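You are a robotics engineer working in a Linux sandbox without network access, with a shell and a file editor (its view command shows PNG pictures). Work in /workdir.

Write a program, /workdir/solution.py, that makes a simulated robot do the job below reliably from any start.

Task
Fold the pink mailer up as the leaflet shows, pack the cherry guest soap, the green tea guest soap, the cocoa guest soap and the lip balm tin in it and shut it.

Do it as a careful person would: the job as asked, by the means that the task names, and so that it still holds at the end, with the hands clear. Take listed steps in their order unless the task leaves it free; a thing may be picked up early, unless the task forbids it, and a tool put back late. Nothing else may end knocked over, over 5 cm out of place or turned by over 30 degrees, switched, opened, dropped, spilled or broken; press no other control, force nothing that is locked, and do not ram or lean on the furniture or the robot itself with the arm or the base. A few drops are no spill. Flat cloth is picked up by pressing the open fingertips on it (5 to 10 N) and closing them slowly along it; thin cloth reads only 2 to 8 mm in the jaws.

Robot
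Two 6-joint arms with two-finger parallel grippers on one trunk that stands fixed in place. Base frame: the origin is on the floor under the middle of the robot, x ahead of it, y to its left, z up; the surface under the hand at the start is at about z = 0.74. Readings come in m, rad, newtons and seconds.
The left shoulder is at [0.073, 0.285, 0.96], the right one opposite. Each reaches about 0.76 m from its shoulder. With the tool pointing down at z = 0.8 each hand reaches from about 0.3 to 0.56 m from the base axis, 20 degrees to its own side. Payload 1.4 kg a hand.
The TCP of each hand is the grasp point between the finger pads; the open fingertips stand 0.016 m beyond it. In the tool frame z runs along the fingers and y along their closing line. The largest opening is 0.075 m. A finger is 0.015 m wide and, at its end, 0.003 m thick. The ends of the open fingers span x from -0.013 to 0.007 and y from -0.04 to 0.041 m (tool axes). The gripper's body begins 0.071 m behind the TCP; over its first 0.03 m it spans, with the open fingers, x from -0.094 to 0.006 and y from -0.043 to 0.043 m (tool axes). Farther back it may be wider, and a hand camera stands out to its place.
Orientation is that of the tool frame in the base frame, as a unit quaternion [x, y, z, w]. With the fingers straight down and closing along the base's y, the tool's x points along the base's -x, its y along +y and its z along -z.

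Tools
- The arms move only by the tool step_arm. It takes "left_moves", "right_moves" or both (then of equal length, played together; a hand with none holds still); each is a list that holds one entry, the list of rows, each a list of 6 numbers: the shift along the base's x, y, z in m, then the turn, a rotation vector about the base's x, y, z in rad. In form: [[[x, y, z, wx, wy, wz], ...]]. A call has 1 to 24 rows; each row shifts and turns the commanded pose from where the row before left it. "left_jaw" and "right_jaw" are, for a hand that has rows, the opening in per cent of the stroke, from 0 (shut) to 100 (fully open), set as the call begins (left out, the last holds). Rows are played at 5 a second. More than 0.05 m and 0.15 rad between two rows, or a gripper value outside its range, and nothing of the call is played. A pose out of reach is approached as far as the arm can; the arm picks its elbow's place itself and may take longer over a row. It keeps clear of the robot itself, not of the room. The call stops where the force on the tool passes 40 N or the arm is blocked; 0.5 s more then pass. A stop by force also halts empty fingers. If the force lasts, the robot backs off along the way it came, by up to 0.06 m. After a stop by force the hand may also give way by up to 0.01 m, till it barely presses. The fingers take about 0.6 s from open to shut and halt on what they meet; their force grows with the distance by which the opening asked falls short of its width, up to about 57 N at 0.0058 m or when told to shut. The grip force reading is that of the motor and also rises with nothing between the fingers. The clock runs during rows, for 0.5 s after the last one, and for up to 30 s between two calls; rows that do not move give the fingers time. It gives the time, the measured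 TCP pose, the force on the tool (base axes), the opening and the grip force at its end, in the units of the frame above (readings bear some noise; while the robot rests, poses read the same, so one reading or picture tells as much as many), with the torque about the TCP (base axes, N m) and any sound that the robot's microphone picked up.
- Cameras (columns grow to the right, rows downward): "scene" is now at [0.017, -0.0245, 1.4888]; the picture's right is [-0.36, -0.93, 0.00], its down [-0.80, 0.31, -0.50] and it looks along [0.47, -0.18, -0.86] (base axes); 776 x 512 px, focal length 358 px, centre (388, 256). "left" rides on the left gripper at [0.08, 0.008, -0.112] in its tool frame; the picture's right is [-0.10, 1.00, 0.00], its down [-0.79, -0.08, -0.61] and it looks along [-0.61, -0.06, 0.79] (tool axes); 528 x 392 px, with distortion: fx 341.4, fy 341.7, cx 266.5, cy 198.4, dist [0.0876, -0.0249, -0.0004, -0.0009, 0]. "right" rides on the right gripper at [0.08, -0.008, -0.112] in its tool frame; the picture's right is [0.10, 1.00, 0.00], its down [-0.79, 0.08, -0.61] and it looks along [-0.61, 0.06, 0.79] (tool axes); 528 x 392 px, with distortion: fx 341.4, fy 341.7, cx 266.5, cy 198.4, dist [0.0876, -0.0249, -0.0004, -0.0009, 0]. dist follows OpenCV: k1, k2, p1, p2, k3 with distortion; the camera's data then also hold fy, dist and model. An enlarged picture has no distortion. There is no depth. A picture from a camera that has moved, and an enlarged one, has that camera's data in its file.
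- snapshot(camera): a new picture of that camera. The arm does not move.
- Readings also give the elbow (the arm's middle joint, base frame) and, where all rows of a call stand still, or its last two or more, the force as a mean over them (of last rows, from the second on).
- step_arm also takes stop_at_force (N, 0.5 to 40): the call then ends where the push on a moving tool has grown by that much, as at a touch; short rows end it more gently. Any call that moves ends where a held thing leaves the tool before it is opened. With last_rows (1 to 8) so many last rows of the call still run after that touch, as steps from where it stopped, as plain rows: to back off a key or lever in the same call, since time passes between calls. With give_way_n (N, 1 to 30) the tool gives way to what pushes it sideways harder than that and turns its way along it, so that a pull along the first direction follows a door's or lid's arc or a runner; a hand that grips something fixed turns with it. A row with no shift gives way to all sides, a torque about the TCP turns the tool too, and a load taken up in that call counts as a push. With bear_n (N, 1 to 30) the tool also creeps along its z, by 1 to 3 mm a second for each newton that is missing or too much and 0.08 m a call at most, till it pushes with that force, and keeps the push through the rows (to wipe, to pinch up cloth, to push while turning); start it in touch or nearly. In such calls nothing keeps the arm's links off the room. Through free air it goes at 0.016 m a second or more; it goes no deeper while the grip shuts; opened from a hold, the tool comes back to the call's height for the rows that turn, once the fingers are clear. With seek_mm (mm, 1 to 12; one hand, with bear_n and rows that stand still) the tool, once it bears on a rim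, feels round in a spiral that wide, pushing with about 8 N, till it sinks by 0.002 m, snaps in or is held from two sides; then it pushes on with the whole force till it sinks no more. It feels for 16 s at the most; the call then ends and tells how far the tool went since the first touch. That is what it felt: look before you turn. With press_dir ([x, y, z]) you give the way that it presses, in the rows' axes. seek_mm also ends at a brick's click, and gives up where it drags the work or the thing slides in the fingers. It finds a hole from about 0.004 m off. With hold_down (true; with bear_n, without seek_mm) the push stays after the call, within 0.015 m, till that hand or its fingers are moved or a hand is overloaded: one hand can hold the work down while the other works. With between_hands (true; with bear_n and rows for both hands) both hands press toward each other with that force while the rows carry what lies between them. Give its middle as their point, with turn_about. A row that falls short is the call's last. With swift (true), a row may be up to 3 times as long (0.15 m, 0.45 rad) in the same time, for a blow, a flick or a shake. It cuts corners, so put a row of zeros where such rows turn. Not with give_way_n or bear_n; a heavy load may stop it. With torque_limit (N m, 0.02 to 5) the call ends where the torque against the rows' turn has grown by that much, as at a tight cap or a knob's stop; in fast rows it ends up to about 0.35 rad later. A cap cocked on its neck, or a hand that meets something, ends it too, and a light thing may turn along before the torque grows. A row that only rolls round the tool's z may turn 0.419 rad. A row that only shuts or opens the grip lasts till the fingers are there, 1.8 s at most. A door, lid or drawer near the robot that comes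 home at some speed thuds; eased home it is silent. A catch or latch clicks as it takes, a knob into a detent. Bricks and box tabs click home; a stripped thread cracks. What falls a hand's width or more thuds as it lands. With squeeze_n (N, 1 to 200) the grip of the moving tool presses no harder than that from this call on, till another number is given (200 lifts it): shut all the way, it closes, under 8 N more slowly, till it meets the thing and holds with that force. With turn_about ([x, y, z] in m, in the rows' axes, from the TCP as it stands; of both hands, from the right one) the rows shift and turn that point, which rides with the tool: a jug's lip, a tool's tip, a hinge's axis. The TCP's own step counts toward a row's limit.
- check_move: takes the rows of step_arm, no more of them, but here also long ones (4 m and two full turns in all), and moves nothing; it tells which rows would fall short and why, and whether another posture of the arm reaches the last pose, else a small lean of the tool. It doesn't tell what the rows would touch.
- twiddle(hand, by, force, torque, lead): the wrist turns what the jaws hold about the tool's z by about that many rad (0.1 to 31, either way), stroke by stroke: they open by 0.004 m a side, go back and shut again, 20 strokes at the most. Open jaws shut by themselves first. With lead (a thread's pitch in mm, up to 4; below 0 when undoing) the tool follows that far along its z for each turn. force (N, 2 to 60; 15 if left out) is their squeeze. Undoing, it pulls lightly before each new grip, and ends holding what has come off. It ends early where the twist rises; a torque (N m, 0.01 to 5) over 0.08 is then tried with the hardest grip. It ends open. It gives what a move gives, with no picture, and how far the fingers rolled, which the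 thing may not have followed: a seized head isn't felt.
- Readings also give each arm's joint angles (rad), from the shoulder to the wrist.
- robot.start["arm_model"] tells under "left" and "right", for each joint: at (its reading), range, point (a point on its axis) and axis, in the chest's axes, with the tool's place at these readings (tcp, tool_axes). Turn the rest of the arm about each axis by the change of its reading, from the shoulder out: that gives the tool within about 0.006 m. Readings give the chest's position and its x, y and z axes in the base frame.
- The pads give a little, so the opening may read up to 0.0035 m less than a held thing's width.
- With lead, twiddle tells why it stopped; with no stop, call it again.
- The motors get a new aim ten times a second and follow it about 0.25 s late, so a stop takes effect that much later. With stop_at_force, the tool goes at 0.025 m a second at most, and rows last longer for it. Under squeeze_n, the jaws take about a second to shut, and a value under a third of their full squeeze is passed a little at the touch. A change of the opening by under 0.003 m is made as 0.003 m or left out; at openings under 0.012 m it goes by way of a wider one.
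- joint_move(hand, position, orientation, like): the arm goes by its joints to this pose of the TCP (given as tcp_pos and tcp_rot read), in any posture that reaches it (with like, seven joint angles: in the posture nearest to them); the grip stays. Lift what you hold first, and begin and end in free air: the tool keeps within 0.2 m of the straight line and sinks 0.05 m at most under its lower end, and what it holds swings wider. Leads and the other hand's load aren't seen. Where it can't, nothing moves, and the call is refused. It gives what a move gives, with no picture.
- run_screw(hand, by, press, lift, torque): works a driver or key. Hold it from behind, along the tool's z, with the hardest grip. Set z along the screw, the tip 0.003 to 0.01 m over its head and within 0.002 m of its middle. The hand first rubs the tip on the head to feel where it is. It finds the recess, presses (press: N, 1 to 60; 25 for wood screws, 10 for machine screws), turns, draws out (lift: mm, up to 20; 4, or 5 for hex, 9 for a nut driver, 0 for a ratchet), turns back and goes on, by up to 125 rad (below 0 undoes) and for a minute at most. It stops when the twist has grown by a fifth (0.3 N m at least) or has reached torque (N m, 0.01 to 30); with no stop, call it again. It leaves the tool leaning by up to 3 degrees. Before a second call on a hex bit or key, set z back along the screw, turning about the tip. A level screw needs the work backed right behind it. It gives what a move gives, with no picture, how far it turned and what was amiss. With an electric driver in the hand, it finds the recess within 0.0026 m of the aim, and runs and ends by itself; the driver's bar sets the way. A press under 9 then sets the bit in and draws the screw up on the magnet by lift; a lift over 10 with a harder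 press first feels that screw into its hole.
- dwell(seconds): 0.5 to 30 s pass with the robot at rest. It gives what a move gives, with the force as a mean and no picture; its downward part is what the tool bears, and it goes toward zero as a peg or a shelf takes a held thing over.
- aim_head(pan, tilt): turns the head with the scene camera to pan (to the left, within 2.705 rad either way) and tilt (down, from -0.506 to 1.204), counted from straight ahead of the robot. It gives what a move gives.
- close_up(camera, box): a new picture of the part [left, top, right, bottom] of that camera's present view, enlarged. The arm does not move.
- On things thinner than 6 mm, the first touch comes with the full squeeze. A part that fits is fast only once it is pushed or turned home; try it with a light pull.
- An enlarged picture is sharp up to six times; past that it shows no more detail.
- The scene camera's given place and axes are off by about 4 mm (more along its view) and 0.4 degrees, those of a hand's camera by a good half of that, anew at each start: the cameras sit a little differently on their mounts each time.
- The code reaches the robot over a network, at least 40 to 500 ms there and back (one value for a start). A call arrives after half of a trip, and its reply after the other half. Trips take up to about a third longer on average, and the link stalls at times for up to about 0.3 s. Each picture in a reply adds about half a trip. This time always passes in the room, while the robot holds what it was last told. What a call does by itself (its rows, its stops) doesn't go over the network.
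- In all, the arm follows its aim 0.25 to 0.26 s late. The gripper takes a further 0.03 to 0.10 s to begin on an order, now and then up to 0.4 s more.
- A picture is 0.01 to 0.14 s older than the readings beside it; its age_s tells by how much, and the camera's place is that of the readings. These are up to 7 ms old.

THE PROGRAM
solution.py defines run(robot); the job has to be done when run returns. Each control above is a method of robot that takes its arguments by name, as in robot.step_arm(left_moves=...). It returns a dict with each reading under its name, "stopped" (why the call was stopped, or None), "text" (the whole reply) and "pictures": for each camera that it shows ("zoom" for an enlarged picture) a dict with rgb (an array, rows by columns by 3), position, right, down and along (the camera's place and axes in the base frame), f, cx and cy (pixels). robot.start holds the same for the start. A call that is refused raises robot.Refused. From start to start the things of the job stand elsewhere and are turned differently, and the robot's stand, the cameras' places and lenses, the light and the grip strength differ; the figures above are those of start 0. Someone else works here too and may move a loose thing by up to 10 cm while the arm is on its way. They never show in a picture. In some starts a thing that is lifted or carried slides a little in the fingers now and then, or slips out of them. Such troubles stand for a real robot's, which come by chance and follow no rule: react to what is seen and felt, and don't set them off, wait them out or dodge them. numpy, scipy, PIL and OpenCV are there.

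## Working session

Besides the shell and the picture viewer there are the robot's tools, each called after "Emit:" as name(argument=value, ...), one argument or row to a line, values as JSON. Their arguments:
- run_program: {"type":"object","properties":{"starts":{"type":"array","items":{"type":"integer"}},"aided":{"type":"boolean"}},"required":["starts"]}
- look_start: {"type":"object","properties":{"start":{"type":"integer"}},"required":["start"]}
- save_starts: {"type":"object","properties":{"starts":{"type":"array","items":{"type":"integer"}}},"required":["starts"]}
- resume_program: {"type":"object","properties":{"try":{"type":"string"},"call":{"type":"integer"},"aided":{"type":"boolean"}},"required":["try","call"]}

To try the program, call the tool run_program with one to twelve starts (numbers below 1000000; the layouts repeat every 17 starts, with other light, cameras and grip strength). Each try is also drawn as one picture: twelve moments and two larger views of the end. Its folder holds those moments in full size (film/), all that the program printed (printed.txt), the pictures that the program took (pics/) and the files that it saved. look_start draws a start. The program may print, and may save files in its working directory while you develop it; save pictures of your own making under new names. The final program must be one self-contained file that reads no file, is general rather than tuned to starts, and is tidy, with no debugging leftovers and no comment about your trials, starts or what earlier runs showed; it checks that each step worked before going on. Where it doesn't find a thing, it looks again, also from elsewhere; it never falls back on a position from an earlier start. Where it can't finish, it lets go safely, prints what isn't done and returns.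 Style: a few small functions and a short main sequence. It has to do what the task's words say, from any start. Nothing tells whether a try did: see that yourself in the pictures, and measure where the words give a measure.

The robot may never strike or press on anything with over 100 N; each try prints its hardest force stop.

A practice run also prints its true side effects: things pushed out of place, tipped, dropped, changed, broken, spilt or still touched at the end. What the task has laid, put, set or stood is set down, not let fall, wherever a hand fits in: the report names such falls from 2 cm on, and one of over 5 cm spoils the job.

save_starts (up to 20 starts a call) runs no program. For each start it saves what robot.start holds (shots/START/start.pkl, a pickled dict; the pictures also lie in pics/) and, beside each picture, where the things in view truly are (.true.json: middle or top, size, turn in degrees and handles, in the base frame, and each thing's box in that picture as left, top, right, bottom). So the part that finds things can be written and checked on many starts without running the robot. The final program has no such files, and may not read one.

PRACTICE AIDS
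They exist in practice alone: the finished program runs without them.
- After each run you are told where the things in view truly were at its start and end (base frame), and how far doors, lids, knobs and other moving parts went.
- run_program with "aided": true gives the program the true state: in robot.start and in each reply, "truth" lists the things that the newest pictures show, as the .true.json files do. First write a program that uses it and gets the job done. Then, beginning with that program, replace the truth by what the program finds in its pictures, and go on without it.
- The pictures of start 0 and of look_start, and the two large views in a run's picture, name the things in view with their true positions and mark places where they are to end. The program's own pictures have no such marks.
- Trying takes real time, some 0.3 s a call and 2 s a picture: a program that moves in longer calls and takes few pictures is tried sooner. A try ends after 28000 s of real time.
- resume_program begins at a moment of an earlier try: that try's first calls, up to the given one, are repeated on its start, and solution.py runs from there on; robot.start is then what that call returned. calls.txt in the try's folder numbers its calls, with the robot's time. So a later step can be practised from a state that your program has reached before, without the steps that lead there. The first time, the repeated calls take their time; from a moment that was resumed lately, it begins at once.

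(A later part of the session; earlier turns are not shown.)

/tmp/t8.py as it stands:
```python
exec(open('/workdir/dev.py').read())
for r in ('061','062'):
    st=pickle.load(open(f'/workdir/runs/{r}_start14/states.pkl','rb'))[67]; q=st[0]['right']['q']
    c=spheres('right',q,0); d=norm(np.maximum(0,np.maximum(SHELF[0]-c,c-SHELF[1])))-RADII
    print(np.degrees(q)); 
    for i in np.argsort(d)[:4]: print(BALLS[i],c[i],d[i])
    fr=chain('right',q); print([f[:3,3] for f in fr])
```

```bash
cd /workdir && cat src/f_sight.py src/h_walls.py
```

```text
# Spread of an arm's errors: six joint offsets, the camera's mount, the shift and the tilt of the arm's foot.
ERRORS = np.array([0.02, 0.01, 0.015, 0.045, 0.045, 0.045, 2.5, 2.5, 2.5, 0.004, 0.004, 0.004, 9, 9, 6, 0.008, 0.008])


def look(rig, hand=None, around=None):
    """A new view: all that a hand's camera sees, or the scene camera's picture, or its part around these points."""
    camera = hand.name if hand else "scene"
    first = rig.robot.start["pictures"][camera]
    size = np.array(first["rgb"].shape[1::-1])
    low, high = np.zeros(2), size
    if around is not None:
        points = apply(inv(rig.scene), around)
        pixels, rim = points[:, :2] / points[:, 2:] * first["f"] + [first["cx"], first["cy"]], 70 * first["f"] / points[:, 2].mean()
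        low, high = np.clip(pixels.min(0) - rim, 0, size - 80), np.clip(pixels.max(0) + rim, 80, size)
    picture = rig.robot.close_up(camera=camera, box=[int(k) for k in (*low, *high)])["pictures"]["zoom"]
    if hand:
        hand.q = joints(camera, camera_pose(picture) @ inv(hand.mount))
    return View(picture, hand.camera() if hand else rig.scene, np.concatenate([h.body() for h in rig.hands.values()]))


def overview(rig):
    return look(rig, around=MAILER.edges(panels(rig.M, rig.angles))[0])


def viewpoints(hand, targets, distance):
    """Joint angles with plenty of room from which the hand's camera sees one of the targets above its fingers."""
    sight = ANY_WAY @ hand.mount[:3, :3] @ [0, -0.2, 0.98]
    ways, sight = ANY_WAY[sight[:, 2] < -0.6], sight[sight[:, 2] < -0.6]
    q = hand.solve(pose(np.array(targets)[:, None] - distance * sight - ways @ hand.mount[:3, 3], ways)).reshape(-1, 6)
    q = q[((q > LOW + 0.25) & (q < HIGH - 0.25)).all(1)]
    return q[(hand.room(q, 75, {}, touching=False) > [0, 45, 90, 45, 50]).all(1) & (hand.balls(q, 75)[..., 0].max(1) < 560)]


def unlike(q, start, count):
    """So many of these joint angles, as unlike each other as can be, in a short order from start."""
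    chosen = [start]
    for _ in range(min(count, len(q))):
        chosen.append(q[norm((q[:, None] - chosen) * [1, 1, 1, 1, 1.3, 0.7]).min(1).argmax()])
    order = [chosen.pop(0)]
    while chosen:
        order.append(chosen.pop(abs(np.array(chosen) - order[-1]).max(1).argmin()))
    return order[1:]


def view_from(hand, target, distance=360, avoid=()):
    """Takes the hand's camera to a near place from which the other arm does not hide the target, and looks."""
    q = viewpoints(hand, [target], distance)
    require(len(q), f"the {hand.name} hand finds no place to look from")
    line, others = hand.camera(q)[:, None, :3, 3] - target, hand.mate.body()
    along = np.clip(((others[:, :3] - target) * line).sum(-1) / distance ** 2, 0.25, 1)
    hidden = ramp((norm(target + along[..., None] * line - others[:, :3]) - others[:, 3]).min(1), 90, 0)
    cost = 3 * hidden + 0.4 * abs(q - hand.q).max(1) - line[:, 0, 2] / distance + sum(3 * ramp(norm(q - a), 1.5, 0) for a in avoid)
    hand.travel(q[cost.argmin()])
    hand.idle = True
    return look(hand.rig, hand)


def place_camera(view, M, spread, sure, least=0.55):
    """Where a camera truly is as seen from the flat mailer at M, with the covariance; nothing if the view is poor."""
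    near = M if sure else seek_mailer([view], M, {}, 50, 10)[0]
    x, covariance, count, share = fit(MAILER, [view], [view.pink], lambda x: panels(view.C @ inv(view.C @ nudge(x)) @ near, {}),
                                      np.repeat(spread, 3), (24, 16, 10, 6, 3, 2, 2)[2 * sure:])
    return (inv(near) @ view.C @ nudge(x), covariance) if count > 125 * least and share > least else ()


def fit_errors(rig, sights):
    """Sets the arms' errors and the mailer's place so that they explain where the hands' cameras were found."""
    hands = list(rig.hands.values())

    def misfit(x):
        M, errors, out = rig.M @ slide(*x[34:]), dict(zip(hands, x[:34].reshape(2, 17) * ERRORS)), [x[:34], x[34:] / 50]
        for hand, q, found, covariance in sights:
            weight = np.linalg.cholesky(np.linalg.inv(covariance + np.diag([0.7] * 3 + [0.0012] * 3) ** 2)).T
            out.append(weight @ gap(np.eye(4), inv(M @ found) @ hand.camera(q, errors[hand])))
        return np.concatenate(out)

    x = np.r_[hands[0].errors / ERRORS, hands[1].errors / ERRORS, ZERO]
    result = least_squares(misfit, x, loss="soft_l1", f_scale=3, max_nfev=12, ftol=1e-3)
    rig.M = rig.M @ slide(*result.x[34:])
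    hands[0].errors, hands[1].errors = result.x[:34].reshape(2, 17) * ERRORS
    return np.sqrt(np.mean(result.fun[37:] ** 2))


def calibrate(rig, hand, sights):
    """Shows the flat mailer to a hand's camera from many sides, and then the table beside it. Returns the pictures."""
    side, shots = SIDE[hand.name] * Y, []
    for targets, count in ((apply(rig.M, [ZERO, 80 * X, 70 * side]), 8), ([rig.M[:3, 3] + 60 * X + 300 * side], 2)):
        for q in unlike(viewpoints(hand, targets, 360), hand.q, count):
            hand.travel(q)
            view = look(rig, hand)
            shots.append((hand, hand.q, view.picture, view.balls))
            if found := place_camera(view, rig.M, (20, 0.07), False):
                sights.append((hand, hand.q, *found))
                fit_errors(rig, sights)
    hand.park()
    return shots


def survey(rig):
    """Finds the flat mailer, measures the errors of the arms and of the scene camera on it, and maps the table."""
    hands, sights = list(rig.hands.values()), []
    views = [look(rig, hand) for hand in hands]
    for hand in hands:
        hand.errors = np.zeros(17)
        hand.park()
    rig.M = seek_mailer(views + [look(rig)], rig.M, {}, 250, 60)[0]
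    before = overview(rig)
    shots = calibrate(rig, hands[0], sights) + calibrate(rig, hands[1], sights)
    after = overview(rig)
    for _ in range(2):
        sights = [(hand, q, *found) for hand, q, picture, balls in shots
                  if (found := place_camera(View(picture, hand.camera(q), balls), rig.M, (20, 0.07), True))]
        require(all(sum(s[0] is hand for s in sights) > 4 for hand in hands), "the mailer is not seen well")
        misfit = fit_errors(rig, sights)
    require(misfit < 2.5 and all(norm(hand.errors[12:14]) < 22 for hand in hands), "the views of the mailer do not agree")
    if places := [found[0] for view in (before, after) if (found := place_camera(view, rig.M, (12, 0.012), False, 0.3))]:
        require(norm(gap(inv(places[0]), inv(places[-1]))[:2]) < 7, "the mailer does not lie where it lay")
        rig.scene = rig.M @ places[-1]
    views = [View(picture, hand.camera(q), balls) for hand, q, picture, balls in shots] + [look(rig)]
    for view in views:
        rig.ground.add(view, rig.M)
    rig.ground.settle()
    return views


def pink_area(views, M, angles):
    """How much more of pink than of other colours the mailer would cover in the pictures, in square mm."""
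    return sum((v.cover(M, angles) * v.pinkness).sum() * (norm(v.C[:3, 3] - M[:3, 3]) / v.f) ** 2 for v in views)


def likely_angle(views, M, angles, name, doubt):
    """The angle of a crease near the expected one at which the mailer covers most pink."""
    return angles.get(name, 0) + doubt * max(np.linspace(-2, 2, 21), key=lambda k: pink_area(
        views, M, {**angles, name: angles.get(name, 0) + k * doubt}) - 80 * k * k)


def sharpest_angle(views, M, angles, name):
    """The angle in a crease's whole range at which most edges show; the present one unless another is clearly better."""
    def score(angle):
        state = {**angles, name: angle}
        found = [view.match(MAILER, view.pink, inv(view.C) @ panels(M, state), 2) for view in views]
        return sum(len(k) - 0.3 * seen for k, _, seen in found) + 0.01 * pink_area(views, M, state) + 8 * (angle == angles[name])

    return max([angles[name], *range(-10, 130 if name == "tuck" else 96, 4)], key=score)


def adjust(views, M, angles, loose):
    """Fits the mailer's place and all its angles to the edges: how many points fit, their share, the place and the angles."""
    names = list(PANELS)[1:]
    first = np.array([angles.get(name, 0.0) for name in names])
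    spread = [6 if name in loose else 2.5 if abs(angle) > 5 else 0.7 for name, angle in zip(names, first)]
    x, _, count, share = fit(MAILER, views, [view.pink for view in views],
                             lambda x: panels(M @ slide(*x[:3]), dict(zip(names, first + x[3:]))),
                             [8, 8, 3, *spread], (14, 9, 6, 4, 3, 3))
    return count, share, M @ slide(*x[:3]), dict(zip(names, first + x[3:]))


def track(rig, views, loose={}):
    """Brings the mailer's place and angles up to date; loose names creases that may be far off, and by how much."""
    tries = []
    for wide in (False, True):
        M, angles = seek_mailer(views, rig.M, rig.angles, 125, 30)[0] if wide else rig.M, dict(rig.angles)
        for name, doubt in loose.items():
            angles[name] = likely_angle(views, M, angles, name, doubt)
        *quality, M, angles = adjust(views, M, angles, loose)
        for name in [name for name, doubt in loose.items() if doubt >= 20]:
            if (angle := sharpest_angle(views, M, angles, name)) != angles[name]:
                *quality, M, angles = adjust(views, M, {**angles, name: angle}, loose)
        tries.append((*quality, M, angles))
        if quality[1] > 0.6:
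            break
    count, share, M, angles = max(tries, key=lambda t: t[0])
    found = share > 0.35 and count * share > 22
    if found:
        rig.M, rig.angles = M, angles
    return found


def inspect(hand, **loose):
    """Has a good look at the mailer with this free hand and the scene camera; again from elsewhere if need be."""
    rig, tried = hand.rig, []
    for _ in range(3):
        view = view_from(hand, apply(rig.M, [10, 30 * SIDE[hand.name], 40]), avoid=tried)
        if track(rig, [view, overview(rig)], {hand.own(name): doubt for name, doubt in loose.items()}):
            return
        tried.append(hand.q)
    raise Trouble("the mailer is not found")


def arrive(hand, k):
    """Takes the hand to a key in free air, and makes sure there that the mailer still stands where it stood."""
    rig = hand.rig
    for _ in range(3):
        hand.travel(hand.posture(k.T), k.jaw)
        before = rig.M
        if not track(rig, [look(rig, hand), overview(rig)]):
            inspect(hand)
        elif norm(gap(before, rig.M) * [1, 1, 1, 150, 150, 150]) < 10:
            return
    raise Trouble("the mailer does not stay in its place")


# A finger gets under the flat front wall so: it butts against the edge with one corner of its tip, then rolls over onto
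# the other corner and leans, which wedges the edge up. The floor then swings up while the other hand pins the back wall.
EDGE, LEAD, TRAIL, BUTT = np.array([(-127, 50, 0), (-6, -37.5, 0), (6, -37.5, 0), (6.3, 0, -2)])
SWUNG = dict(swing=72, back=72, front=-3)


def prying(yaw, roll, lean):
    return rot(Y, -lean) @ rot(X, -roll) @ tool(yaw - 90)


def butt_keys(more=0):
    return [key(EDGE + [u, 0, z], prying(8, 0, 9), force, LEAD, jaw=75)
            for u, z, force in ((-14, 25, ZERO), (-14, 8, ZERO), (-11, -1, -(3 + more) * Z), (0, -1, BUTT + more * (X - Z)))]


def wedge_keys(corner):
    return [key(corner, prying(*way), part * BUTT, TRAIL, jaw=75) for *way, part in ((8, 20, 9, 1), (-3, 28, 34, 1), (0, 28, 40, 0.8))]


def swing_keys():
    return [key(apply(frames(np.eye(4), dict(swing=b, front=f))["front"], EDGE + [0, 4, 1]), prying(0, 25, lean),
                rot(Y, b) @ [push, 0, 1.3], [0, -jaw / 2, -depth], jaw=jaw, swing=b, back=b, front=f)
            for b, f, depth, lean, jaw, push in ((8, 3, 8, 40, 75, 3), (16, 5, 12, 40, 75, 3), (30, 8, 25, 40, 75, 2),
                                                 (44, 8, 38, 38, 25, 1), (44, 8, 38, 38, 3, 0))]


def entry_keys():
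    return [butt_keys()[3], wedge_keys(EDGE + 12 * Y)[2], *swing_keys()[1:4]]


def held_key(hand, **state):
    return Key(hand.panel("front", **state) @ pinch((-96, 41), -23, 1), ZERO, ZERO, ZERO, 3, {})


def front_jobs(hand):
    return [(hand, k) for k in (*entry_keys(), held_key(hand, **SWUNG), held_key(hand, front=48), held_key(hand, front=90))] + \
           [(hand.mate, key(p, tilt(0, *way))) for p, way in (((98, -40, 3), (8, 32)), ((140, 105, 65), (5, 55)))]


def lay_out(rig):
    """Slides the flat mailer to where a hand gets under its front wall best; returns that hand."""
    for _ in range(8):
        cost, goal, hand = min(((*best_place(rig, front_jobs(hand), 1.0)[::-1], hand) for hand in rig.hands.values()), key=lambda c: c[0])
        if np.allclose(goal, rig.M):
            break
        drag(rig, goal)
    return hand


def pin_back_wall(hand):
    mate, spots = hand.mate, np.array([(98, v, 2) for v in (-30, -10, 10)])
    k = key(np.repeat(spots, len(PRESSING), 0), np.tile(PRESSING, (3, 1, 1)), [-3, 0, -15])
    k = hand.choose([k, k._replace(state=SWUNG)], np.repeat([0, 0.5, 1], len(PRESSING)),
                    mates=[(mate.posture(e.T), e.jaw) for e in (*entry_keys(), held_key(mate, **SWUNG))])[0][0]
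    arrive(hand, backed(k, up=30))
    touch_down(hand, k)
    hand.bear(k._replace(T=hand.place(), force=-14 * Z), step=8, turn=0.06)


def butt(hand):
    """Slides a fingertip along the table against the front edge; pressing harder if it hops onto the card."""
    for more in (1, 2.5, 4):
        hover, low, down, against = butt_keys(more)
        arrive(hand, hover)
        hand.do(low, keep=0.5)
        hand.do(down, step=5, turn=0.03)
        hand.do(against, step=6, turn=0.04)
        if apply(hand.place(), LEAD)[0] < EDGE[0] + 16:
            return
        hand.withdraw(up=25)
    raise Trouble("the finger does not catch the front edge")


def take_front_wall(hand):
    hand.park()
    pin_back_wall(hand.mate)
    butt(hand)
    hand.do(*wedge_keys(apply(hand.place(), TRAIL)), turn=0.11)
    *swing, narrow, shut = swing_keys()
    hand.do(*swing, step=20)
    hand.do(narrow, jaw=25, step=20)
    hand.do(shut, jaw=0, rest=2, squeeze_n=200)
    hand.expect(swing=47, back=47, front=6)
    note_grip(hand, "front")


def break_back_crease(hand):
    """Swings the floor further up while the other hand pins the back wall, then lays it down with the front wall half up."""
    hand.do(*[carry(hand, rot(Y, b) @ [1, 0, 1], swing=b, front=SWUNG["front"]) for b in (60, SWUNG["swing"])], step=20, rest=10)
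    hand.expect(**SWUNG)
    hand.mate.withdraw(back=70)
    hand.mate.park()
    hand.do(*[carry(hand, -Z, 150 * Y, swing=b, front=f) for b, f in ((55, 8), (35, 22), (15, 38))])
    hand.do(carry(hand, -4 * Z, 200 * Y, swing=0, front=48), step=15)
    hand.expect(swing=0, back=26, front=48)


def behind_lid(hand, care, stages, onward=False):
    """Keys that push the lid from behind, for stages of a spot on it, a force, a distance and a state. The first is in free air,
    or where the hand is if it goes onward. Care tells how much it matters that the fingers touch with their tips."""
    stages = [under(hand, ["lid", "wing"], spot, push, off, lid=1.5 * push, **state) for spot, push, off, state in stages]
    first = (Key(hand.place()[None], ZERO, ZERO, ZERO, 0, None), np.zeros(1)) if onward else (backed(stages[0][0], 70), stages[0][1])
    return sweep(hand, [(k, care * cost ** 2) for k, cost in [first, *stages]], 30)


def floor_key(hand):
    """The fingers stand open round the front wall that they held, and the inner one presses on the floor."""
    R = carry(hand, front=95).T[:3, :3]
    return key((-26, hand.grip[1, 3], CARD), R, -12 * Z, [0, 37.5 * np.sign(R[0, 1]), 0], jaw=75)


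def lid_jobs(hand):
    return [(hand, key(p, tilt(0, *way))) for p, way in (((165, 90, 75), (-8, 78)), ((112, 76, 90), (-15, 65)), ((60, 66, 90), (-18, 45)))] + \
           [(hand.mate, k) for k in (carry(hand.mate), tipped(hand.mate, front=38), carry(hand.mate, front=90), floor_key(hand.mate))]


def raise_front_wall(hand):
    hand.bearing = None
    hand.do(*[carry(hand, -4 * Z, 250 * Y, front=f) for f in (60, 76, 91)])
    hand.expect(front=90)
    hand.do(carry(hand, -2 * Z))


def pin_floor(hand):
    k = floor_key(hand)
    hand.go(jaw=75, rest=2)
    touch_down(hand, k)
    hand.bear(k._replace(T=hand.place()), step=8, turn=0.06)
    hand.expect(front=58)


def regain_front_wall(hand):
    hand.bearing = None
    hand.do(carry(hand, front=90))
    hand.go(jaw=0, rest=4)
    hand.expect(front=90)
    note_grip(hand, "front")
    press_down(hand)


def raise_back_wall(hand):
    """Gets behind the lid while the other hand tips the box, and breaks the back crease while it pins the floor.
    Then it overfolds the back wall and waits for the crease to set, with the front wall leaned out of the lid's way."""
    rig, mate = hand.rig, hand.mate
    hold_box(mate, lid_jobs, back=15)
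    first = hand.angle("back")
    stages = [(spot, push, off, dict(back=max(back, first + 18), front=front)) for spot, push, off, back, front in (
        ((176, 88), 0.5, 0, 42, 90), ((176, 84), 1, 0, 62, 90), ((170, 78), 1.5, 0, 80, 90), ((162, 70), 2, 0, 100, 90),
        ((156, 66), 2.5, 0, 120, 70), ((152, 62), 3, 0, 142, 50), ((160, 80), 0, 10, 110, 50), ((170, 100), 0, 25, 84, 50))]
    outside, beneath, *_ = behind_lid(hand, 10, [((176, 90), 0, 18, dict(roll=18, lift=24, swing=9, back=min(first, 20))), *stages])
    arrive(hand, backed(outside, 15))
    mate.bear(tipped(mate, front=38))
    hand.do(outside, beneath)
    mate.do(carry(mate, -3 * Z), step=15)
    raise_front_wall(mate)
    pin_floor(mate)
    hand.expect(back=max(first, 34))
    track(rig, [look(rig, hand), overview(rig)], {"back": 10, "front": 10})
    _, *keys, returning, clear = behind_lid(hand, 10, stages, onward=True)
    hand.do(keys[0], keep=0.6, step=20)
    hand.do(*keys[1:4], step=20, rest=5)
    hand.do(*map(backed, keys[2:0:-1]))
    regain_front_wall(mate)
    for k in keys[2:]:
        mate.bearing = mate.command(carry(mate, -11 * Z, front=k.state["front"]))
        hand.do(k, step=20, rest=30 * (k is keys[-1]))
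    hand.do(returning, clear)
    hand.expect(back=70, lid=0, front=50)
    inspect(hand, back=30)
    require(hand.angle("back") > 55, "the back wall does not stay up")
```

```bash
cd /workdir && cat dev.py; cat t8.py; cat lg.sh; cat tv.py
```

```text
import glob,pickle,os,copy,time,sys,traceback,inspect as _ins
for _f in sorted(glob.glob('/workdir/src/*.py')): exec(compile(open(_f).read(),_f,'exec'))
np.set_printoptions(precision=1,suppress=True,linewidth=220)
SN={'front':'F','back':'B','lid':'L','tuck':'T'}
for _h in SIDE:
    for _a,_b in (('outer','o'),('top','t'),('inner','i'),('front_ear','fe'),('back_ear','be'),('wing','w')): SN[f'{_h}_{_a}']=_h[0]+_b
def tname(n):
    n=n[12:].replace(' wall','').replace('lid wing','wing'); return 'tuck' if 'tuck' in n else n.replace(' ','_')
def xyy(M): return np.array([M[0,3],M[1,3],azimuth(M[:3,0])])
def iv(v): return '['+' '.join(f'{x:.0f}' for x in v)+']'
class D: film=(); when=lambda who:True; log=sys.stdout; n=0; rig=None; seen={}; shown={}; mt=None; lastmt=None; items={}; t0=time.time(); gauge=np.zeros(3); states={}
def P(*a): print(*a,file=D.log,flush=True)
def caller():
    fr=[f.name for f in traceback.extract_stack() if '/src/' in f.filename and f.name not in ('send','play','go','do','bear','<lambda>','<listcomp>')]
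    return '/'.join(fr[-2:])
def truth(r):
    for t in r.get('truth') or []:
        if t['name']=='pink mailer': D.mt=(round(t['centre'][0]*1e3),round(t['centre'][1]*1e3),round(t['yaw']+90),round(t['tilt']))
        elif 'now' in t: D.seen[tname(t['name'])]=t['now']
        elif ('soap' in t['name'] or 'tin' in t['name'] or 'board' in t['name']) and 'centre' in t and 'goal' not in t['name']: D.items[t['name']]=(*np.round(np.array(t['centre'])*1e3),t['yaw']+90,t['tilt'])
def changes():
    c={k:v for k,v in D.seen.items() if abs(v-D.shown.get(k,0))>1.4}; D.shown.update(c)
    o=' '.join(f'{SN.get(k,k)}={v:.0f}' for k,v in c.items())
    if D.mt and (D.lastmt is None or max(abs(np.array(D.mt)-D.lastmt))>1): o+=f' M{iv(D.mt)}'; D.lastmt=D.mt
    for k,v in D.items.items():
        if k in D.shown and max(abs(np.array(v)-D.shown[k]))>3: o+=f' {k[:5]}{iv(v)}'; D.shown[k]=v
        D.shown.setdefault(k,v)
    return o
class Spy:
    def __init__(s,robot): s.robot,s.start,s.Refused=robot,robot.start,robot.Refused; truth(s.start)
    def __getattr__(s,k):
        def f(**kw):
            D.n+=1; r=getattr(s.robot,k)(**kw); truth(r); return r
        return f
_send=Rig.send
def shot(s,cams=None):
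    for cam in cams or D.film:
        if cam=='scene':
            first=s.robot.start['pictures']['scene']; p=apply(inv(s.scene)@s.M,grid([-130,260],[-230,230],[0,170])); px=p[:,:2]/p[:,2:]*first['f']+[first['cx'],first['cy']]
            size=np.array(first['rgb'].shape[1::-1]); box=[*np.clip(px.min(0),0,size-80),*np.clip(px.max(0),80,size)]
        else: box=[0,0,528,392]
        n=D.n; cv2.imwrite(f'f{n:03d}{cam[0]}.png',s.robot.close_up(camera=cam,box=[int(k) for k in box])['pictures']['zoom']['rgb'][...,::-1])
def send(s,aims,**kw):
    r=_send(s,aims,**kw); c=changes(); who=caller()
    if 'travel' in who:
        for h in aims:
            if abs((h.aim-h.q)/FRICTION).max()>5: P('   OFF',h.name[0],np.degrees(h.aim-h.q))
        if not c and not r and 'reach' not in s.reply['text'] and 'leant' not in s.reply['text']: return r
    if r and 'left the tool' not in r:
        P('   STOPPED',*[f'{h.name[0]} q{iv(np.degrees(h.q))} aim{iv(np.degrees(p[-1]))}' for h,p in aims.items()],[k for k in s.reply if ' ' in k and len(k)>20])
        if 'reach' in r:
            h,p=next(iter(aims.items())); A,B=chain(h.name,np.array([h.q,p[-1]]))[6]@TCP
            P('   CHECK',s.robot.check_move(**{h.name+'_moves':[[(gap(A,B)/[1000,1000,1000,1,1,1]).tolist()]]})['text'][:400].replace('\n',' '))
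    odd=[l for l in s.reply['text'].split('\n') if ('reach' in l or 'leant' in l or 'short' in l or 'itself' in l) and 'pink' not in l]
    if odd: P('   NOTE',' | '.join(odd)[:330])
    o=f'{D.n} {who} '
    for i,h in enumerate(aims):
        F=(h.push()@(s.M@h.mirror)[:3,:3])
        if i==0 or h.bearing is None: o+=f"{h.name[0]}{iv(h.place()[:3,3])}P{iv(F)}"+(f"w{h.opening:.1f}/{h.squeeze:.0f} " if 1<h.opening<72 else ' ')
    P(o+c+(f' STOP {r[:200]}' if r else '')+(f" [{s.reply['heard']}]" if s.reply.get('heard') else ''))
    lag=max(abs(h.aim-h.q).max() for h in s.hands.values())
    if lag>0.16: P(f'   LAG {lag:.2f}')
    if D.film and D.when(who): shot(s)
    return r
Rig.send=send
_renew=Hand.renew_aim
def renew(s):
    a=np.degrees(s.aim-s.q); _renew(s); P('   RENEW',s.name[0],caller(),a,np.degrees(s.aim-s.q),changes())
Hand.renew_aim=renew
_track=track
def track(rig,views,loose={}):
    global fit
    f0=fit; res=[]
    def spyfit(*a): r=f0(*a); res.append(f'{r[2]}/{r[3]:.2f}'); return r
    fit=spyfit; before=xyy(rig.M)
    try: ok=_track(rig,views,loose)
    finally: fit=f0
    err=xyy(rig.M)-np.array(D.mt[:3])-D.gauge if D.mt else 0
    bad=' '.join(f'{SN[k]}{rig.angles.get(k,0):.0f}({v:.0f})' for k,v in D.seen.items() if abs(rig.angles.get(k,0)-v)>5 or k in loose)
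    P(f'{D.n} track {"" if ok else "FAIL"}',*res,'moved',iv(xyy(rig.M)-before),'err',err,bad,changes())
    pickle.dump((before,rig.M,rig.angles,dict(D.seen),D.mt,D.gauge,loose,[(v.picture,v.C,v.balls) for v in views]),open(f'track{D.n:03d}.pkl','wb'))
    return ok
_choose=Hand.choose
def ways(h,k):
    R=k.T[:3,:3]; return f"{np.degrees(np.arccos(-R[2,2])):.0f}>{azimuth(R[:,2]):.0f}"
def choose(s,keys,cost=0,**kw):
    r=_choose(s,keys,cost,**kw); m=np.min([s.room(s.posture(k.T),k.jaw,k.state,**kw) for k in r[0]],0)
    P(f'   choose {s.name[0]} {caller()} {r[2]:.1f}',ways(s,r[0][0]),iv(m)); return r
Hand.choose=choose
_sweep=sweep
def sweep(h,stages,*a,**kw):
    ks=_sweep(h,stages,*a,**kw); P('   sweep',h.name[0],*[ways(h,k) for k in ks],iv(np.min([h.room(h.posture(k.T),k.jaw,k.state,**kw) for k in ks],0))); return ks
_best=best_place
def best_place(rig,jobs,*a,**kw):
    M,c=_best(rig,jobs,*a,**kw)
    P('   place',jobs[0][0].name[0],iv(xyy(rig.M)),'->',iv(xyy(M)),f'{c:.1f}',*[iv(np.min([h.room(h.posture(k.T,M),k.jaw,mates=()) for g,k in jobs if g is h],0)[:4]) for h in dict(jobs)],f'rim {rig.ground.gap(apply(M,MAILER.edges(panels(np.eye(4),rig.angles))[0])).min():.0f}'); return M,c
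def snapshot(rig):
    return copy.deepcopy(({k:v for k,v in vars(rig).items() if k not in ('robot','reply','hands','ground')},vars(rig.ground),{n:{k:v for k,v in vars(h).items() if k not in ('rig','radii')} for n,h in rig.hands.items()},D.gauge))
def restore(rig,st):
    st[0].setdefault('goods',{})
    vars(rig).update(st[0]); vars(rig.ground).update(st[1]); D.gauge=st[3]
    for n,h in rig.hands.items(): vars(h).update(st[2][n]); h.read(rig.reply); h.aim=h.aim
def mark(rig,name):
    D.states[D.n]=snapshot(rig); pickle.dump(D.states,open('states.pkl','wb')); P(f'=== {D.n} {name} t={rig.reply["clock"]:.0f} real={time.time()-D.t0:.0f}')
def marked(name):
    f=globals()[name]
    def g(a,*b,**kw):
        rig=a if isinstance(a,Rig) else a.rig; mark(rig,name+('' if a is rig else ' '+a.name)); return f(a,*b,**kw)
    globals()[name]=g
_survey=survey
def survey(rig):
    log=D.log; D.log=open('survey.txt','a')
    try: views=_survey(rig); pickle.dump((rig.M,D.items,[(v.picture,v.C,v.balls) for v in views]),open("survey.pkl","wb"))
    finally: D.log=log
    D.gauge=xyy(rig.M)-D.mt[:3] if D.mt else D.gauge; P('gauge',D.gauge,'edge',rig.ground.edge)
    cv2.imwrite('ground.png',np.uint8(np.clip(np.dstack([rig.ground.distances[0]*4+40*(rig.ground.distances[0]>0),rig.ground.distances[1]*4+40*(rig.ground.distances[1]>0),rig.ground.seen[0]*20]),0,255))[::-1,::-1]); return views
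for _n in 'survey lay_out take_front_wall break_back_crease raise_back_wall raise_front_wall hold_box fold_ear prop_walls raise_flap roll_over lock set_box take_stock pack fold_wing fold_tuck shut_lid'.split():
    if _n in globals(): marked(_n)
_run=run
def print(*a,file=None,flush=False):
    import builtins
    if file is None and D.log is not sys.stdout:
        e=sys.exc_info()[1]; P('RETRY',*a,' '.join(f.name for f in traceback.extract_tb(e.__traceback__) if '/src/' in f.filename) if e else '')
        if e: mark(D.rig,'TROUBLE'); shot(D.rig,['scene'])
        D.troubles=getattr(D,'troubles',0)+1
        if D.troubles>getattr(D,'most',3): raise RuntimeError('too many troubles')
    builtins.print(*a,file=file,flush=flush)
def whole(rig,first=0):
    steps=[find_things,fold_box,pack_goods,close_box][first:]
    while steps and attempt(rig,steps[0]): steps.pop(0)
    clear_hands(rig,False); P('LEFT',[s.__name__ for s in steps],{k:round(v) for k,v in D.seen.items()})
def session(robot,steps,resume=None):
    D.log=open('log.txt','w'); spy=Spy(robot)
    if resume:
        f=f'/workdir/runs/{resume[0]}/start.pkl'
        spy.start={**robot.start,'pictures':pickle.load(open(f if os.path.exists(f) else f'/workdir/shots/{resume[0].split("start")[1]}/start.pkl','rb'))['pictures']}
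    pickle.dump(spy.start,open('start.pkl','wb')); rig=D.rig=Rig(spy)
    if resume: D.n=resume[1]; restore(rig,pickle.load(open(f'/workdir/runs/{resume[0]}/states.pkl','rb'))[resume[1]])
    try:
        steps(rig); mark(rig,'END')
    except Exception as e:
        P('FAILED',repr(e),'' if isinstance(e,Trouble) else traceback.format_exc()[-900:],' '.join(f.name for f in traceback.extract_tb(e.__traceback__) if '/src/' in f.filename)); mark(rig,'FAILED')
exec(open('dev.py').read())
for s,call,board in ((206,225,(373,313,-31)),(220,203,(486,188,-20)),(226,255,(332,223,97))):
    R=f'runs/165_start{s}/'
    class Rb: start=pickle.load(open(R+'start.pkl','rb'))
    rig=Rig(Rb); st=pickle.load(open(R+'states.pkl','rb'))[call]; vars(rig).update(st[0]); vars(rig.ground).update(st[1])
    for n,h in rig.hands.items(): vars(h).update(st[2][n])
    h=rig.hands['left']; k=backed(flap_keys()[0],up=15); goal=h.posture(k.T)
    B=pose([board[0]+st[3][0],board[1]+st[3][1],TABLE],rot(Z,board[2]))
    print(s,'M',xyy(rig.M),'open',h.opening,'start',iv(h.place()[:3,3]),iv(np.degrees(h.aim)),'goal',iv(np.degrees(goal)),'map gap at board',rig.ground.gap(apply(B,grid([-90,-45,0,45,90],[0],[5]))))
    way=[h.aim,*h.route(goal,h.opening)]
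    for a,b in zip(way,way[1:]):
        q=np.linspace(a,b,9); balls=h.balls(q,h.opening); loc=apply(inv(B),balls)
        g=norm(np.maximum(0,abs(loc-[0,0,13])-[95,35,13]))-RADII
        print('  true',iv(g.min(1)),'ball',g.argmin(1)[-4:],'map',iv(h.room(q,h.opening,{},touching=False)[:,2]),'tipz',iv(h.tip(q)[:,2,3]-TABLE),iv(np.degrees(b)))
sed 's/fold_side.roll_over//; s/STOP.*left the tool.*/STOP-left/' runs/$1/log.txt | grep -v "LAG\|lock/press" | cut -c1-${2:-130}
exec(open('/workdir/dev.py').read())
out=[]
for f in sys.argv[1:]:
    r,n=f.split(':'); before,M,ang,seen,mt,gauge,loose,vs=pickle.load(open(f'runs/{r}/track{int(n):03d}.pkl','rb'))
    for i,v in enumerate(vs):
        cv2.imwrite(f'/tmp/{n}_{i}.png',v[0]['rgb'][...,::-1]); out.append(f'/tmp/{n}_{i}.png')
os.system(f'python3 mont.py m {2 if len(out)<5 else 4} {700 if len(out)<5 else 390} '+' '.join(out))
```

```bash
cd /workdir && bash lg.sh 165_start220 200 | sed -n 1,110p
```

```text
=== 0 survey t=0 real=0
gauge [-3.1  5.7  0.5] edge 290.0
=== 52 lay_out t=72 real=100
   place l [439 -132 -4] -> [439 -132 -16] 1.4 [36 62 21 99] [34 247 28 99] rim 35
   place r [439 -132 -4] -> [424 -102 20] 2.3 [12 53 21 99] [27 209 28 99] rim 25
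   choose l lay_out/drag 0.1 20>-40 [43 227 32 29 99]
   choose r lay_out/drag 0.1 20>-40 [59 138 33 30 99]
55 track  301/0.70 moved [-0 -1 -0] err [-0.4 -0.6 -0.1]  
58 track  306/0.71 moved [0 1 0] err [-0.2 -0.1  0.1]  
59 drag/touch_down l[29 126 11]P[0 -0 -0] 
60 drag/touch_down l[27 127 2]P[1 -0 -5] 
61 drag/touch_down r[32 127 13]P[1 -1 -4] 
62 drag/touch_down r[28 128 5]P[1 -1 -7] 
63 lay_out/drag l[49 120 3]P[2 -2 -5] r[6 130 5]P[-2 -0 -5]  M[441 -139 -11 0]
64 drag/withdraw l[31 126 30]P[-1 0 3] 
65 drag/withdraw r[17 130 39]P[-0 0 2] 
68 track  397/0.70 moved [-1 -1 -1] err [-0.1  0.3 -0.3]  
   place l [438 -133 -11] -> [438 -133 -11] 0.4 [38 55 21 99] [23 251 28 99] rim 35
   place r [438 -133 -11] -> [438 -88 19] 2.0 [16 68 21 99] [22 228 28 99] rim 23
=== 68 take_front_wall left t=98 real=135
   choose r take_front_wall/pin_back_wall 1.2 40>-100 [38 266 27 23 39]
72 track  284/0.76 moved [-1 -0 0] err [-0.7  0.2 -0.3]  
73 pin_back_wall/touch_down r[103 10 16]P[0 -2 -2] 
74 pin_back_wall/touch_down r[99 12 7]P[0 -1 -5] 
75 take_front_wall/pin_back_wall r[98 13 5]P[0 -0 -14] 
78 track  238/0.75 moved [-0 -0 0] err [-0.9  0.2 -0.3]  
79 take_front_wall/butt l[-104 60 18]P[1 -0 -2] 
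80 take_front_wall/butt l[-105 62 4]P[1 0 -3] 
81 take_front_wall/butt l[-87 64 6]P[6 -0 -2] 
82 hold_front/take_front_wall l[-92 63 28]P[1 2 3] B=3 M[442 -138 -12 3]
83 hold_front/take_front_wall l[-71 57 86]P[4 -1 1] F=6 B=20 M[446 -139 -12 21]
84 hold_front/take_front_wall l[-39 45 121]P[2 -1 -0]w25.4/2 B=43 M[460 -141 -12 44]
85 hold_front/take_front_wall l[-42 42 119]P[1 -1 0]w2.2/55 B=46 M[462 -142 -12 47]
=== 85 break_back_crease left t=129 real=178
86 hold_front/break_back_crease l[7 45 149]P[0 1 2]w2.2/55 F=2 B=67 M[481 -146 -12 67]
87 break_back_crease/withdraw r[102 53 51]P[0 1 2] F=5 B=60 L=4 M[486 -147 -12 64]
88 park/travel r[-22 304 186]P[-0 0 -1]  M[488 -147 -12 64]
90 hold_front/break_back_crease l[-64 42 79]P[0 -2 -4]w2.2/55 F=23 B=29 M[460 -139 -10 26]
91 hold_front/break_back_crease l[-85 45 22]P[-1 0 -3]w2.2/55 F=48 M[446 -134 -11 0]
=== 91 raise_back_wall right t=143 real=211
=== 91 hold_box left t=143 real=211
   place r [437 -133 -11] -> [422 -103 -41] 1.2 [15 155 23 99] [29 100 33 99] rim 25
92 hold_box/shift l[-69 106 23]P[-4 2 1]w2.4/55  M[434 -110 -40 0]
93 hold_box/press_down l[-84 43 20]P[-5 0 -4]w2.4/56 
96 track  416/0.72 moved [7 0 1] err [-1.5  0.6  0.1] B28(28) 
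   sweep r 80>-80 80>-100 70>-100 70>-120 60>-120 50>-120 40>-140 40>-160 50>-140 60>-120 [12 115 17 5 99]
97 arrive/travel r[177 155 97]P[-0 2 1] L=0
99 track  193/0.90 moved [-0 -2 -0] err [-1.  -1.1 -0.2]  
100 stand_walls/raise_back_wall l[-83 53 80]P[-6 1 4]w2.2/56 F=24 lt=5 lo=7 M[439 -112 -40 22]
101 stand_walls/raise_back_wall r[191 76 83]P[-2 1 -2] 
102 stand_walls/raise_back_wall l[-90 44 23]P[8 -2 -11]w2.4/55 F=47 lt=1 lo=1 B=38 rw=3 M[435 -105 -40 1]
=== 102 raise_front_wall left t=159 real=252
103 raise_back_wall/raise_front_wall l[-64 44 33]P[-2 0 -2]w2.4/55 F=89 B=40 L=2 M[439 -108 -40 0]
104 raise_back_wall/raise_front_wall l[-62 44 33]P[0 -1 -4]w2.4/55 
105 raise_back_wall/pin_floor l[-69 45 27]P[-0 -0 -1] F=45 B=38 M[445 -104 -44 0]
106 pin_floor/touch_down l[-67 42 20]P[-0 -0 1] 
107 pin_floor/touch_down l[-74 42 8]P[0 -0 -4] F=34
108 raise_back_wall/pin_floor l[-77 43 6]P[-2 0 -10] 
110 track  155/0.86 moved [13 4 -4] err [-1.4 -1.2 -0.2] F54(33) B40(38) 
   sweep r 80>-103 70>-120 70>-120 60>-120 50>-120 40>-120 40>-120 40>-120 40>-120 [13 130 24 4 9]
111 stand_walls/raise_back_wall r[150 88 79]P[-1 -0 -0] B=44
112 stand_walls/raise_back_wall r[56 71 97]P[-3 -1 -3] B=96 rw=1
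113 stand_walls/raise_back_wall r[123 84 97]P[0 0 1] B=61
114 raise_back_wall/regain_front_wall l[-76 41 18]P[1 0 3] F=40 B=58 M[449 -102 -47 0]
115 raise_back_wall/regain_front_wall l[-55 38 45]P[0 0 -4]w2.6/55 F=86 B=66 M[460 -106 -45 2]
116 regain_front_wall/press_down l[-59 38 39]P[-1 0 -9]w2.6/55 F=88 B=64 M[459 -105 -45 0]
117 stand_walls/raise_back_wall r[88 80 104]P[-1 -3 -2] B=82
118 stand_walls/raise_back_wall r[60 78 94]P[-5 -5 -4] B=99
119 stand_walls/raise_back_wall r[29 73 80]P[-4 -3 -4] F=69 B=118 L=-1 M[456 -98 -45 0]
120 stand_walls/raise_back_wall r[3 72 55]P[-4 -5 -9] F=49 rbe=-9 L=5
121 stand_walls/raise_back_wall r[2 72 55]P[-4 -5 -9] 
122 stand_walls/raise_back_wall r[102 101 105]P[0 1 2] rbe=-1 B=80 L=1
126 track  331/0.80 moved [10 9 0] err [-1.4 -0.3 -0.2] B80(80) 
=== 126 raise_front_wall left t=201 real=354
127 stand_walls/raise_front_wall l[-67 36 44]P[-2 1 -1]w2.6/56 F=90 B=78 M[460 -91 -45 1]
128 stand_walls/raise_front_wall l[-64 37 44]P[0 0 -3]w2.6/55 
=== 128 hold_box left t=205 real=364
   place r [452 -92 -44] -> [377 -137 -2] 7.1 [19 73 11 99] [39 104 75 99] rim 35
130 hold_box/shift l[-90 -91 42]P[-1 -1 -1]w2.6/55 F=87 B=73 L=-0 M[396 -127 -3 0] cherr[340 265 757 -66 0] green[380 173 757 -66 0]
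131 hold_box/press_down l[-57 41 39]P[-1 0 -10]w2.6/55 
134 track  365/0.79 moved [15 16 0] err [-1.7  0.6  0.9] B72(73) 
=== 134 fold_ear right t=214 real=398
   sweep r 30>-80 30>-80 30>-80 30>-80 30>-80 30>-80 30>-80 40>-80 40>-80 40>-80 40>-80 40>-100 [36 89 27 10 62]
137 track  205/0.85 moved [2 -2 -1] err [-0.1 -0.9  0.1]  
138 fold_ear/push_round r[-44 64 25]P[-1 -1 -1] rfe=156
139 fold_ear/push_round r[-44 64 25]P[-1 -1 -1] 
140 fold_ear/push_round r[-37 142 84]P[-1 2 2] rfe=90
=== 140 fold_ear right t=234 real=448
   sweep r 30>-100 30>-100 30>-100 30>-100 30>-100 30>-80 40>-80 40>-80 40>-80 40>-80 40>-80 40>-80 [16 160 23 11 44]
144 track  230/0.84 moved [-1 1 1] err [-0.7 -0.2  0.6]  
145 fold_ear/push_round r[57 65 33]P[2 -2 -2] rbe=157 B=66
146 fold_ear/push_round r[57 65 33]P[2 -2 -2] 
147 fold_ear/push_round r[30 144 86]P[-0 1 1] rbe=90
150 track  245/0.76 moved [0 -0 -0] err [-0.5 -0.3 -0.6] rfe88(90) rbe89(90) 
=== 150 prop_walls right t=254 real=503
154 track  240/0.75 moved [0 1 0] err [-0.1  0.4 -0.4]  
155 stand_walls/prop_walls r[41 99 33]P[-2 0 3]w49.7/0 
156 stand_walls/prop_walls r[38 100 23]P[-0 0 1]w49.7/0 
157 stand_walls/prop_walls r[35 102 17]P[2 0 -9]w49.7/0 
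158 stand_walls/prop_walls r[36 103 17]P[1 -0 -9]w7.0/3 rbe=86
159 prop_walls/withdraw l[-69 24 42]P[0 -1 -2]w2.6/55 
160 prop_walls/withdraw l[-69 24 43]P[0 -1 -2]w29.5/0 
161 prop_walls/withdraw l[-73 88 88]P[-0 1 2]w29.5/0 
164 track  278/0.86 moved [-1 -1 0] err [-0.9 -0.6 -0.4] B66(66) 
   sweep l 60>-80 60>-80 70>-100 70>-100 [15 253 55 6 99]
169 track  253/0.87 moved [1 2 0] err [ 0.9  1.1 -0.4]  
170 prop_walls/stand_lid l[81 94 148]P[-2 1 0] rbe=90 B=86 L=3 M[397 -129 -4 0]
172 track  235/0.85 moved [2 -3 -1] err [0.7 0.4 0.2] B86(86) 
173 prop_walls/stand_lid l[72 99 144]P[-1 -1 -0] B=88
175 track  218/0.84 moved [0 0 -0] err [0.9 0.8 0.2] B88(88) 
```

```bash
cd /workdir && cat src/i_sides.py
```

```text
FRONT_GRIPS = grid([-100], [30, 45], [-45, -35, -25, -15], [1, -1])
FRONT_GRIPS = pinch(FRONT_GRIPS[:, :2], *FRONT_GRIPS[:, 2:].T)
# A hard push swells and fades within one call, as an arm that ends a call far behind its command counts as blocked.
PULSE = np.minimum(1, np.minimum(np.arange(1, 25) / 6, np.arange(23, -1, -1) / 4))
PROP = key((-35, 100, 65), tilt(0, 54), ZERO, PALM, jaw=50)


def flap_keys():
    """The shut fingers slide in under the side flap, stand its outer wall up, and climb to its inner wall."""
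    return [key((u, v, z), tilt(0, pitch, lean), [0, -push, 0]) for u, v, z, pitch, lean, push in (
        (-15, 252, 42, 8, 52, 0), (-15, 195, 32, 8, 52, 0), (-15, 168, 32, 10, 52, 1), (-12, 146, 41, 12, 55, 1.5),
        (-5, 128, 54, 20, 57, 1.5), (5, 106, 53, 28, 48, 2), (12, 110, 100, 42, 12, 1))]


def straddle(u, v, z, jaw, pitch=50, lean=0, force=ZERO):
    """Fingers on either side of the side wall, the inner fingertip at u, v, z."""
    return key((u, v, z), tilt(0, pitch, lean), force, [0, -jaw / 2, 0], jaw=jaw)


def roll_keys():
    return [straddle(u, v, z, 75, 48, 0, [0, -inward, -down]) for u, v, z, inward, down in (
        (20, 92, 103, 3, 1), (22, 74, 90, 2, 3), (26, 64, 80, 1, 4), (33, 59, 65, -0.3, 3), (40, 60, 52, -1, 2))]


def close_keys(again=False):
    """The inner finger leads the inner wall down. On a second go it first leans over that wall, and the outer one props."""
    direct = [(65, 38, 66, 0), (68, 31, 56, 0), (72, 26, 44, 0), (78, 23, 33, 0)]
    leaning = [(42, 92, 75, 36), (50, 88, 62, 36), (57, 68, 54, 26), (60, 52, 50, 20), (64, 40, 46, 20), (69, 31, 41, 17),
               (74, 26, 35, 12), (79, 23, 29, 6)]
    return [straddle(42, v, z, jaw, 50, lean) for v, z, jaw, lean in (leaning if again else direct) + [(95, 22, 8, 0)]]


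def prop_jobs(hand):
    return [(hand, PROP), (hand, key((75, 144, 26), tilt(0, 0, 50))), (hand.mate, carry(hand.mate)),
            (hand.mate, key((120, 110, 100), tilt(0, 5, 45)))]


def side_jobs(hand):
    keys = [*flap_keys()[:2], *flap_keys()[3::2], roll_keys()[0], roll_keys()[3], close_keys()[-1]]
    return [(hand, k) for k in keys] + [(hand.mate, k) for k in (carry(hand.mate), tipped(hand.mate))]


def fold_ear(hand, name, end):
    """Pushes an ear round and beyond, so that it stays square. A back wall that is not held gives way meanwhile."""
    first, back = hand.angle(name), hand.angle("back")
    give = end > 0 and hand.mate.held == "front"
    push_round(hand, name, [(angle, end * (64 + height), 99.8 + out, push, off, back + give * more)
                            for angle, height, out, push, off, more in (
        (first, 26, 44, 0, 9, 0), (first + 20, 25, 44, 2, 0, 5), (max(55, first + 30), 24, 44, 2, 0, 8),
        (max(85, first + 40), 24, 44, 2, 0, 6), (122, 20, 44, 1.5, 0, -3), (156, 18, 42, 1.5, 0, -13))], 3, "back")


def fold_ears(hand):
    for least in (79, 68, 68):
        ears = [(name, end) for name, end in (("front_ear", -1), ("back_ear", 1)) if hand.angle(name) < least]
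        if not ears:
            return
        for name, end in ears:
            fold_ear(hand, name, end)
        inspect(hand, front_ear=20, back_ear=20)
    raise Trouble(f"the {hand.name} ears do not stay in")


def keep_hold(hand):
    """The hand has clamped a side of the box, and holds it from now on."""
    hand.held, hand.grip = "base", hand.place()
    press_down(hand)


def stand_lid(hand):
    """Pushes the lid until the back wall is seen to stand just short of square; returns the key that leads away from it."""
    rig = hand.rig
    inspect(hand, back=10)
    outside, behind, upright, clear = behind_lid(
        hand, 2, [((200, 100), 0, 12, {}), ((215, 92), 0.8, 0, dict(back=85)), ((215, 106), 0, 25, dict(back=86))])
    arrive(hand, outside)
    hand.do(behind, upright, step=20, rest=1)
    hand.expect(back=84, lid=3)
    for _ in range(6):
        track(rig, [look(rig, hand), overview(rig)], {"back": 5})
        short = 88 - hand.angle("back")
        if abs(short) < 1.3:
            break
        hand.do(upright._replace(T=about([64, 0, 0], rot(-Y, short)) @ hand.place(), force=ZERO), keep=1, step=6, rest=1)
    return clear


def prop_walls(hand):
    """Holds front and back wall square with one hand: its palm keeps the front ear down, and its fingers clamp the back ear
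    while the other hand pushes the lid upright."""
    mate = hand.mate
    arrive(hand, backed(PROP, up=70))
    hand.do(backed(PROP, up=10), step=20)
    hand.do(backed(PROP, up=4), keep=1, step=8)
    hand.bear(PROP._replace(force=-14 * Z), step=8, turn=0.05)
    hand.go(jaw=5.5, rest=3)
    mate.withdraw(jaw=30, aside=45, back=55)
    clear = stand_lid(mate)
    hand.go(jaw=0, rest=4, squeeze_n=200)
    mate.do(clear)
    hand.expect(lid=1, front=90, back_ear=90, front_ear=90)
    inspect(mate, back=8)
    require(1 < hand.opening < 5 and 84 < hand.angle("back") < 91, "the walls do not stand square")
    keep_hold(hand)


def raise_flap(hand):
    """The other hand tips the box so that the fingers get under the side flap."""
    mate, (outside, beneath, *keys) = hand.mate, flap_keys()
    arrive(hand, backed(outside, up=15))
    mate.bear(tipped(mate))
    hand.do(outside, beneath)
    press_down(mate, step=15)
    for k in keys:
        hand.do(k, step=15)
    hand.do(straddle(12, 111, 102, 75, 45, 5), jaw=75)
    hand.expect(outer=84, top=3, inner=3)
    track(hand.rig, [look(hand.rig, hand), overview(hand.rig)], {hand.own("outer"): 25})
    require(hand.angle("outer") > 60, f"the {hand.name} flap does not come up")


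def regain_flap(hand):
    """Brings the outer finger behind a side that was rolled before and has sprung back."""
    outside = straddle(35, 105, 84, 75, 50, 36)
    arrive(hand, backed(outside, up=45))
    hand.do(outside, step=12)


def roll_over(hand):
    """Rolls the inner wall over the ears and down."""
    for k in roll_keys():
        hand.do(k, keep=0.6 * (k.T[2, 3] < 70), step=10)
    require(hand.place()[2, 3] < 70, f"the {hand.name} inner wall does not roll over")
    hand.expect(outer=52, top=55, inner=57)


def close_wall(hand, again):
    """Brings the fingers together round the double wall; tells whether they get there without jamming on its edge."""
    *keys, last = close_keys(again)
    for k in keys:
        hand.do(k, keep=0.5 if again else 1, jaw=k.jaw, step=8, squeeze_n=200)
        if hand.opening > max(k.jaw + 4, 46) and hand.squeeze > 30:
            hand.go(hand.q, jaw=75, rest=1)
            return False
    hand.do(last, keep=0.5, jaw=last.jaw, step=6, rest=4)
    return True


def squeeze_wall(hand):
    """Waits until the fingers have drawn the tabs over the floor to their slots; where these stick, it takes the wall anew."""
    for count in range(1, 9):
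        if hand.opening > 11 and count % 3:
            hand.go(hand.q, rest=5)
        elif hand.opening > 11:
            hand.go(jaw=hand.opening + 10, rest=2)
            hand.do(backed(close_keys()[-1], up=-3), step=6)
            hand.go(jaw=6, rest=5)
    require(8.2 < hand.opening <= 11, f"the {hand.name} wall does not close")


def squeeze_lightly(hand):
    """Holds the double wall just shut, since a firm squeeze keeps the tabs from sliding into their slots."""
    force = 5
    for _ in range(4):
        hand.go(jaw=7, rest=8, squeeze_n=force)
        if hand.opening < 10.2 and hand.squeeze < 15:
            return
        force += 2.5 if hand.opening > 10.2 else -0.5
        hand.go(jaw=16, rest=1, squeeze_n=200)
    hand.go(jaw=8, rest=5)


def lock(hand):
    """The palm presses on the top of the lightly squeezed wall until its tabs hook, and then, with open fingers, clicks them home."""
    rig = hand.rig
    squeeze_wall(hand)
    rest = hand.posture(pose(np.minimum(hand.place()[:3, 3], [45, 199, 25]), rot(Y, -2) @ hand.place()[:3, :3]))

    def lag(down, up):
        return hand.leaning(rest, (up - down) * Z, PALM, np.cross(hand.tip()[:3, :3] @ -PALM, up * Z), 0.24) - rest

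    def press(hard, **options):
        hand.go(*rest + lag(12, 2) + np.outer(PULSE, hard - lag(12, 2)), step=45, turn=0.14, **options)

    for count, effort in enumerate((1, 1, 1.1, 1.2, 1.3, 1.3, 1.3)):
        if count:
            squeeze_lightly(hand)
        hand.go(rest + lag(12, 2), step=4, turn=0.03, rest=2)
        for load in ((25, 6), (35, 10), (42, 15)):
            press(effort * lag(*load))
        press(effort * lag(24, 0), jaw=15, squeeze_n=200)
        if "click" in rig.heard:
            press(effort * lag(24, 0))
        hand.go(rest)
        if "click" in rig.heard:
            break
    hand.locked = True
    hand.expect(outer=90, top=88, inner=92, front_ear=90, back_ear=90, front=88, back=88)


def clamp_side(hand):
    hand.go(jaw=0, rest=2, squeeze_n=200)
    require(7 < hand.opening < 11, f"the {hand.name} hand does not hold its wall")
    keep_hold(hand)


def take_side(hand):
    k = straddle(42, 82, 24, 34)
    arrive(hand, backed(k, up=75))
    hand.do(k, keep=0.5, step=15)
    clamp_side(hand)


def fold_side(hand):
    """Folds one side while the other hand holds the box; then this hand holds it."""
    hold_box(hand.mate, side_jobs)
    hand.rig.heard = ""
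    again = hand.angle("top") >= 25
    if again:
        regain_flap(hand)
    else:
        fold_ears(hand)
        raise_flap(hand)
        roll_over(hand)
    require(close_wall(hand, again) or close_wall(hand, True), f"the {hand.name} inner wall jams")
    lock(hand)
    clamp_side(hand)
    let_go(hand.mate)
```

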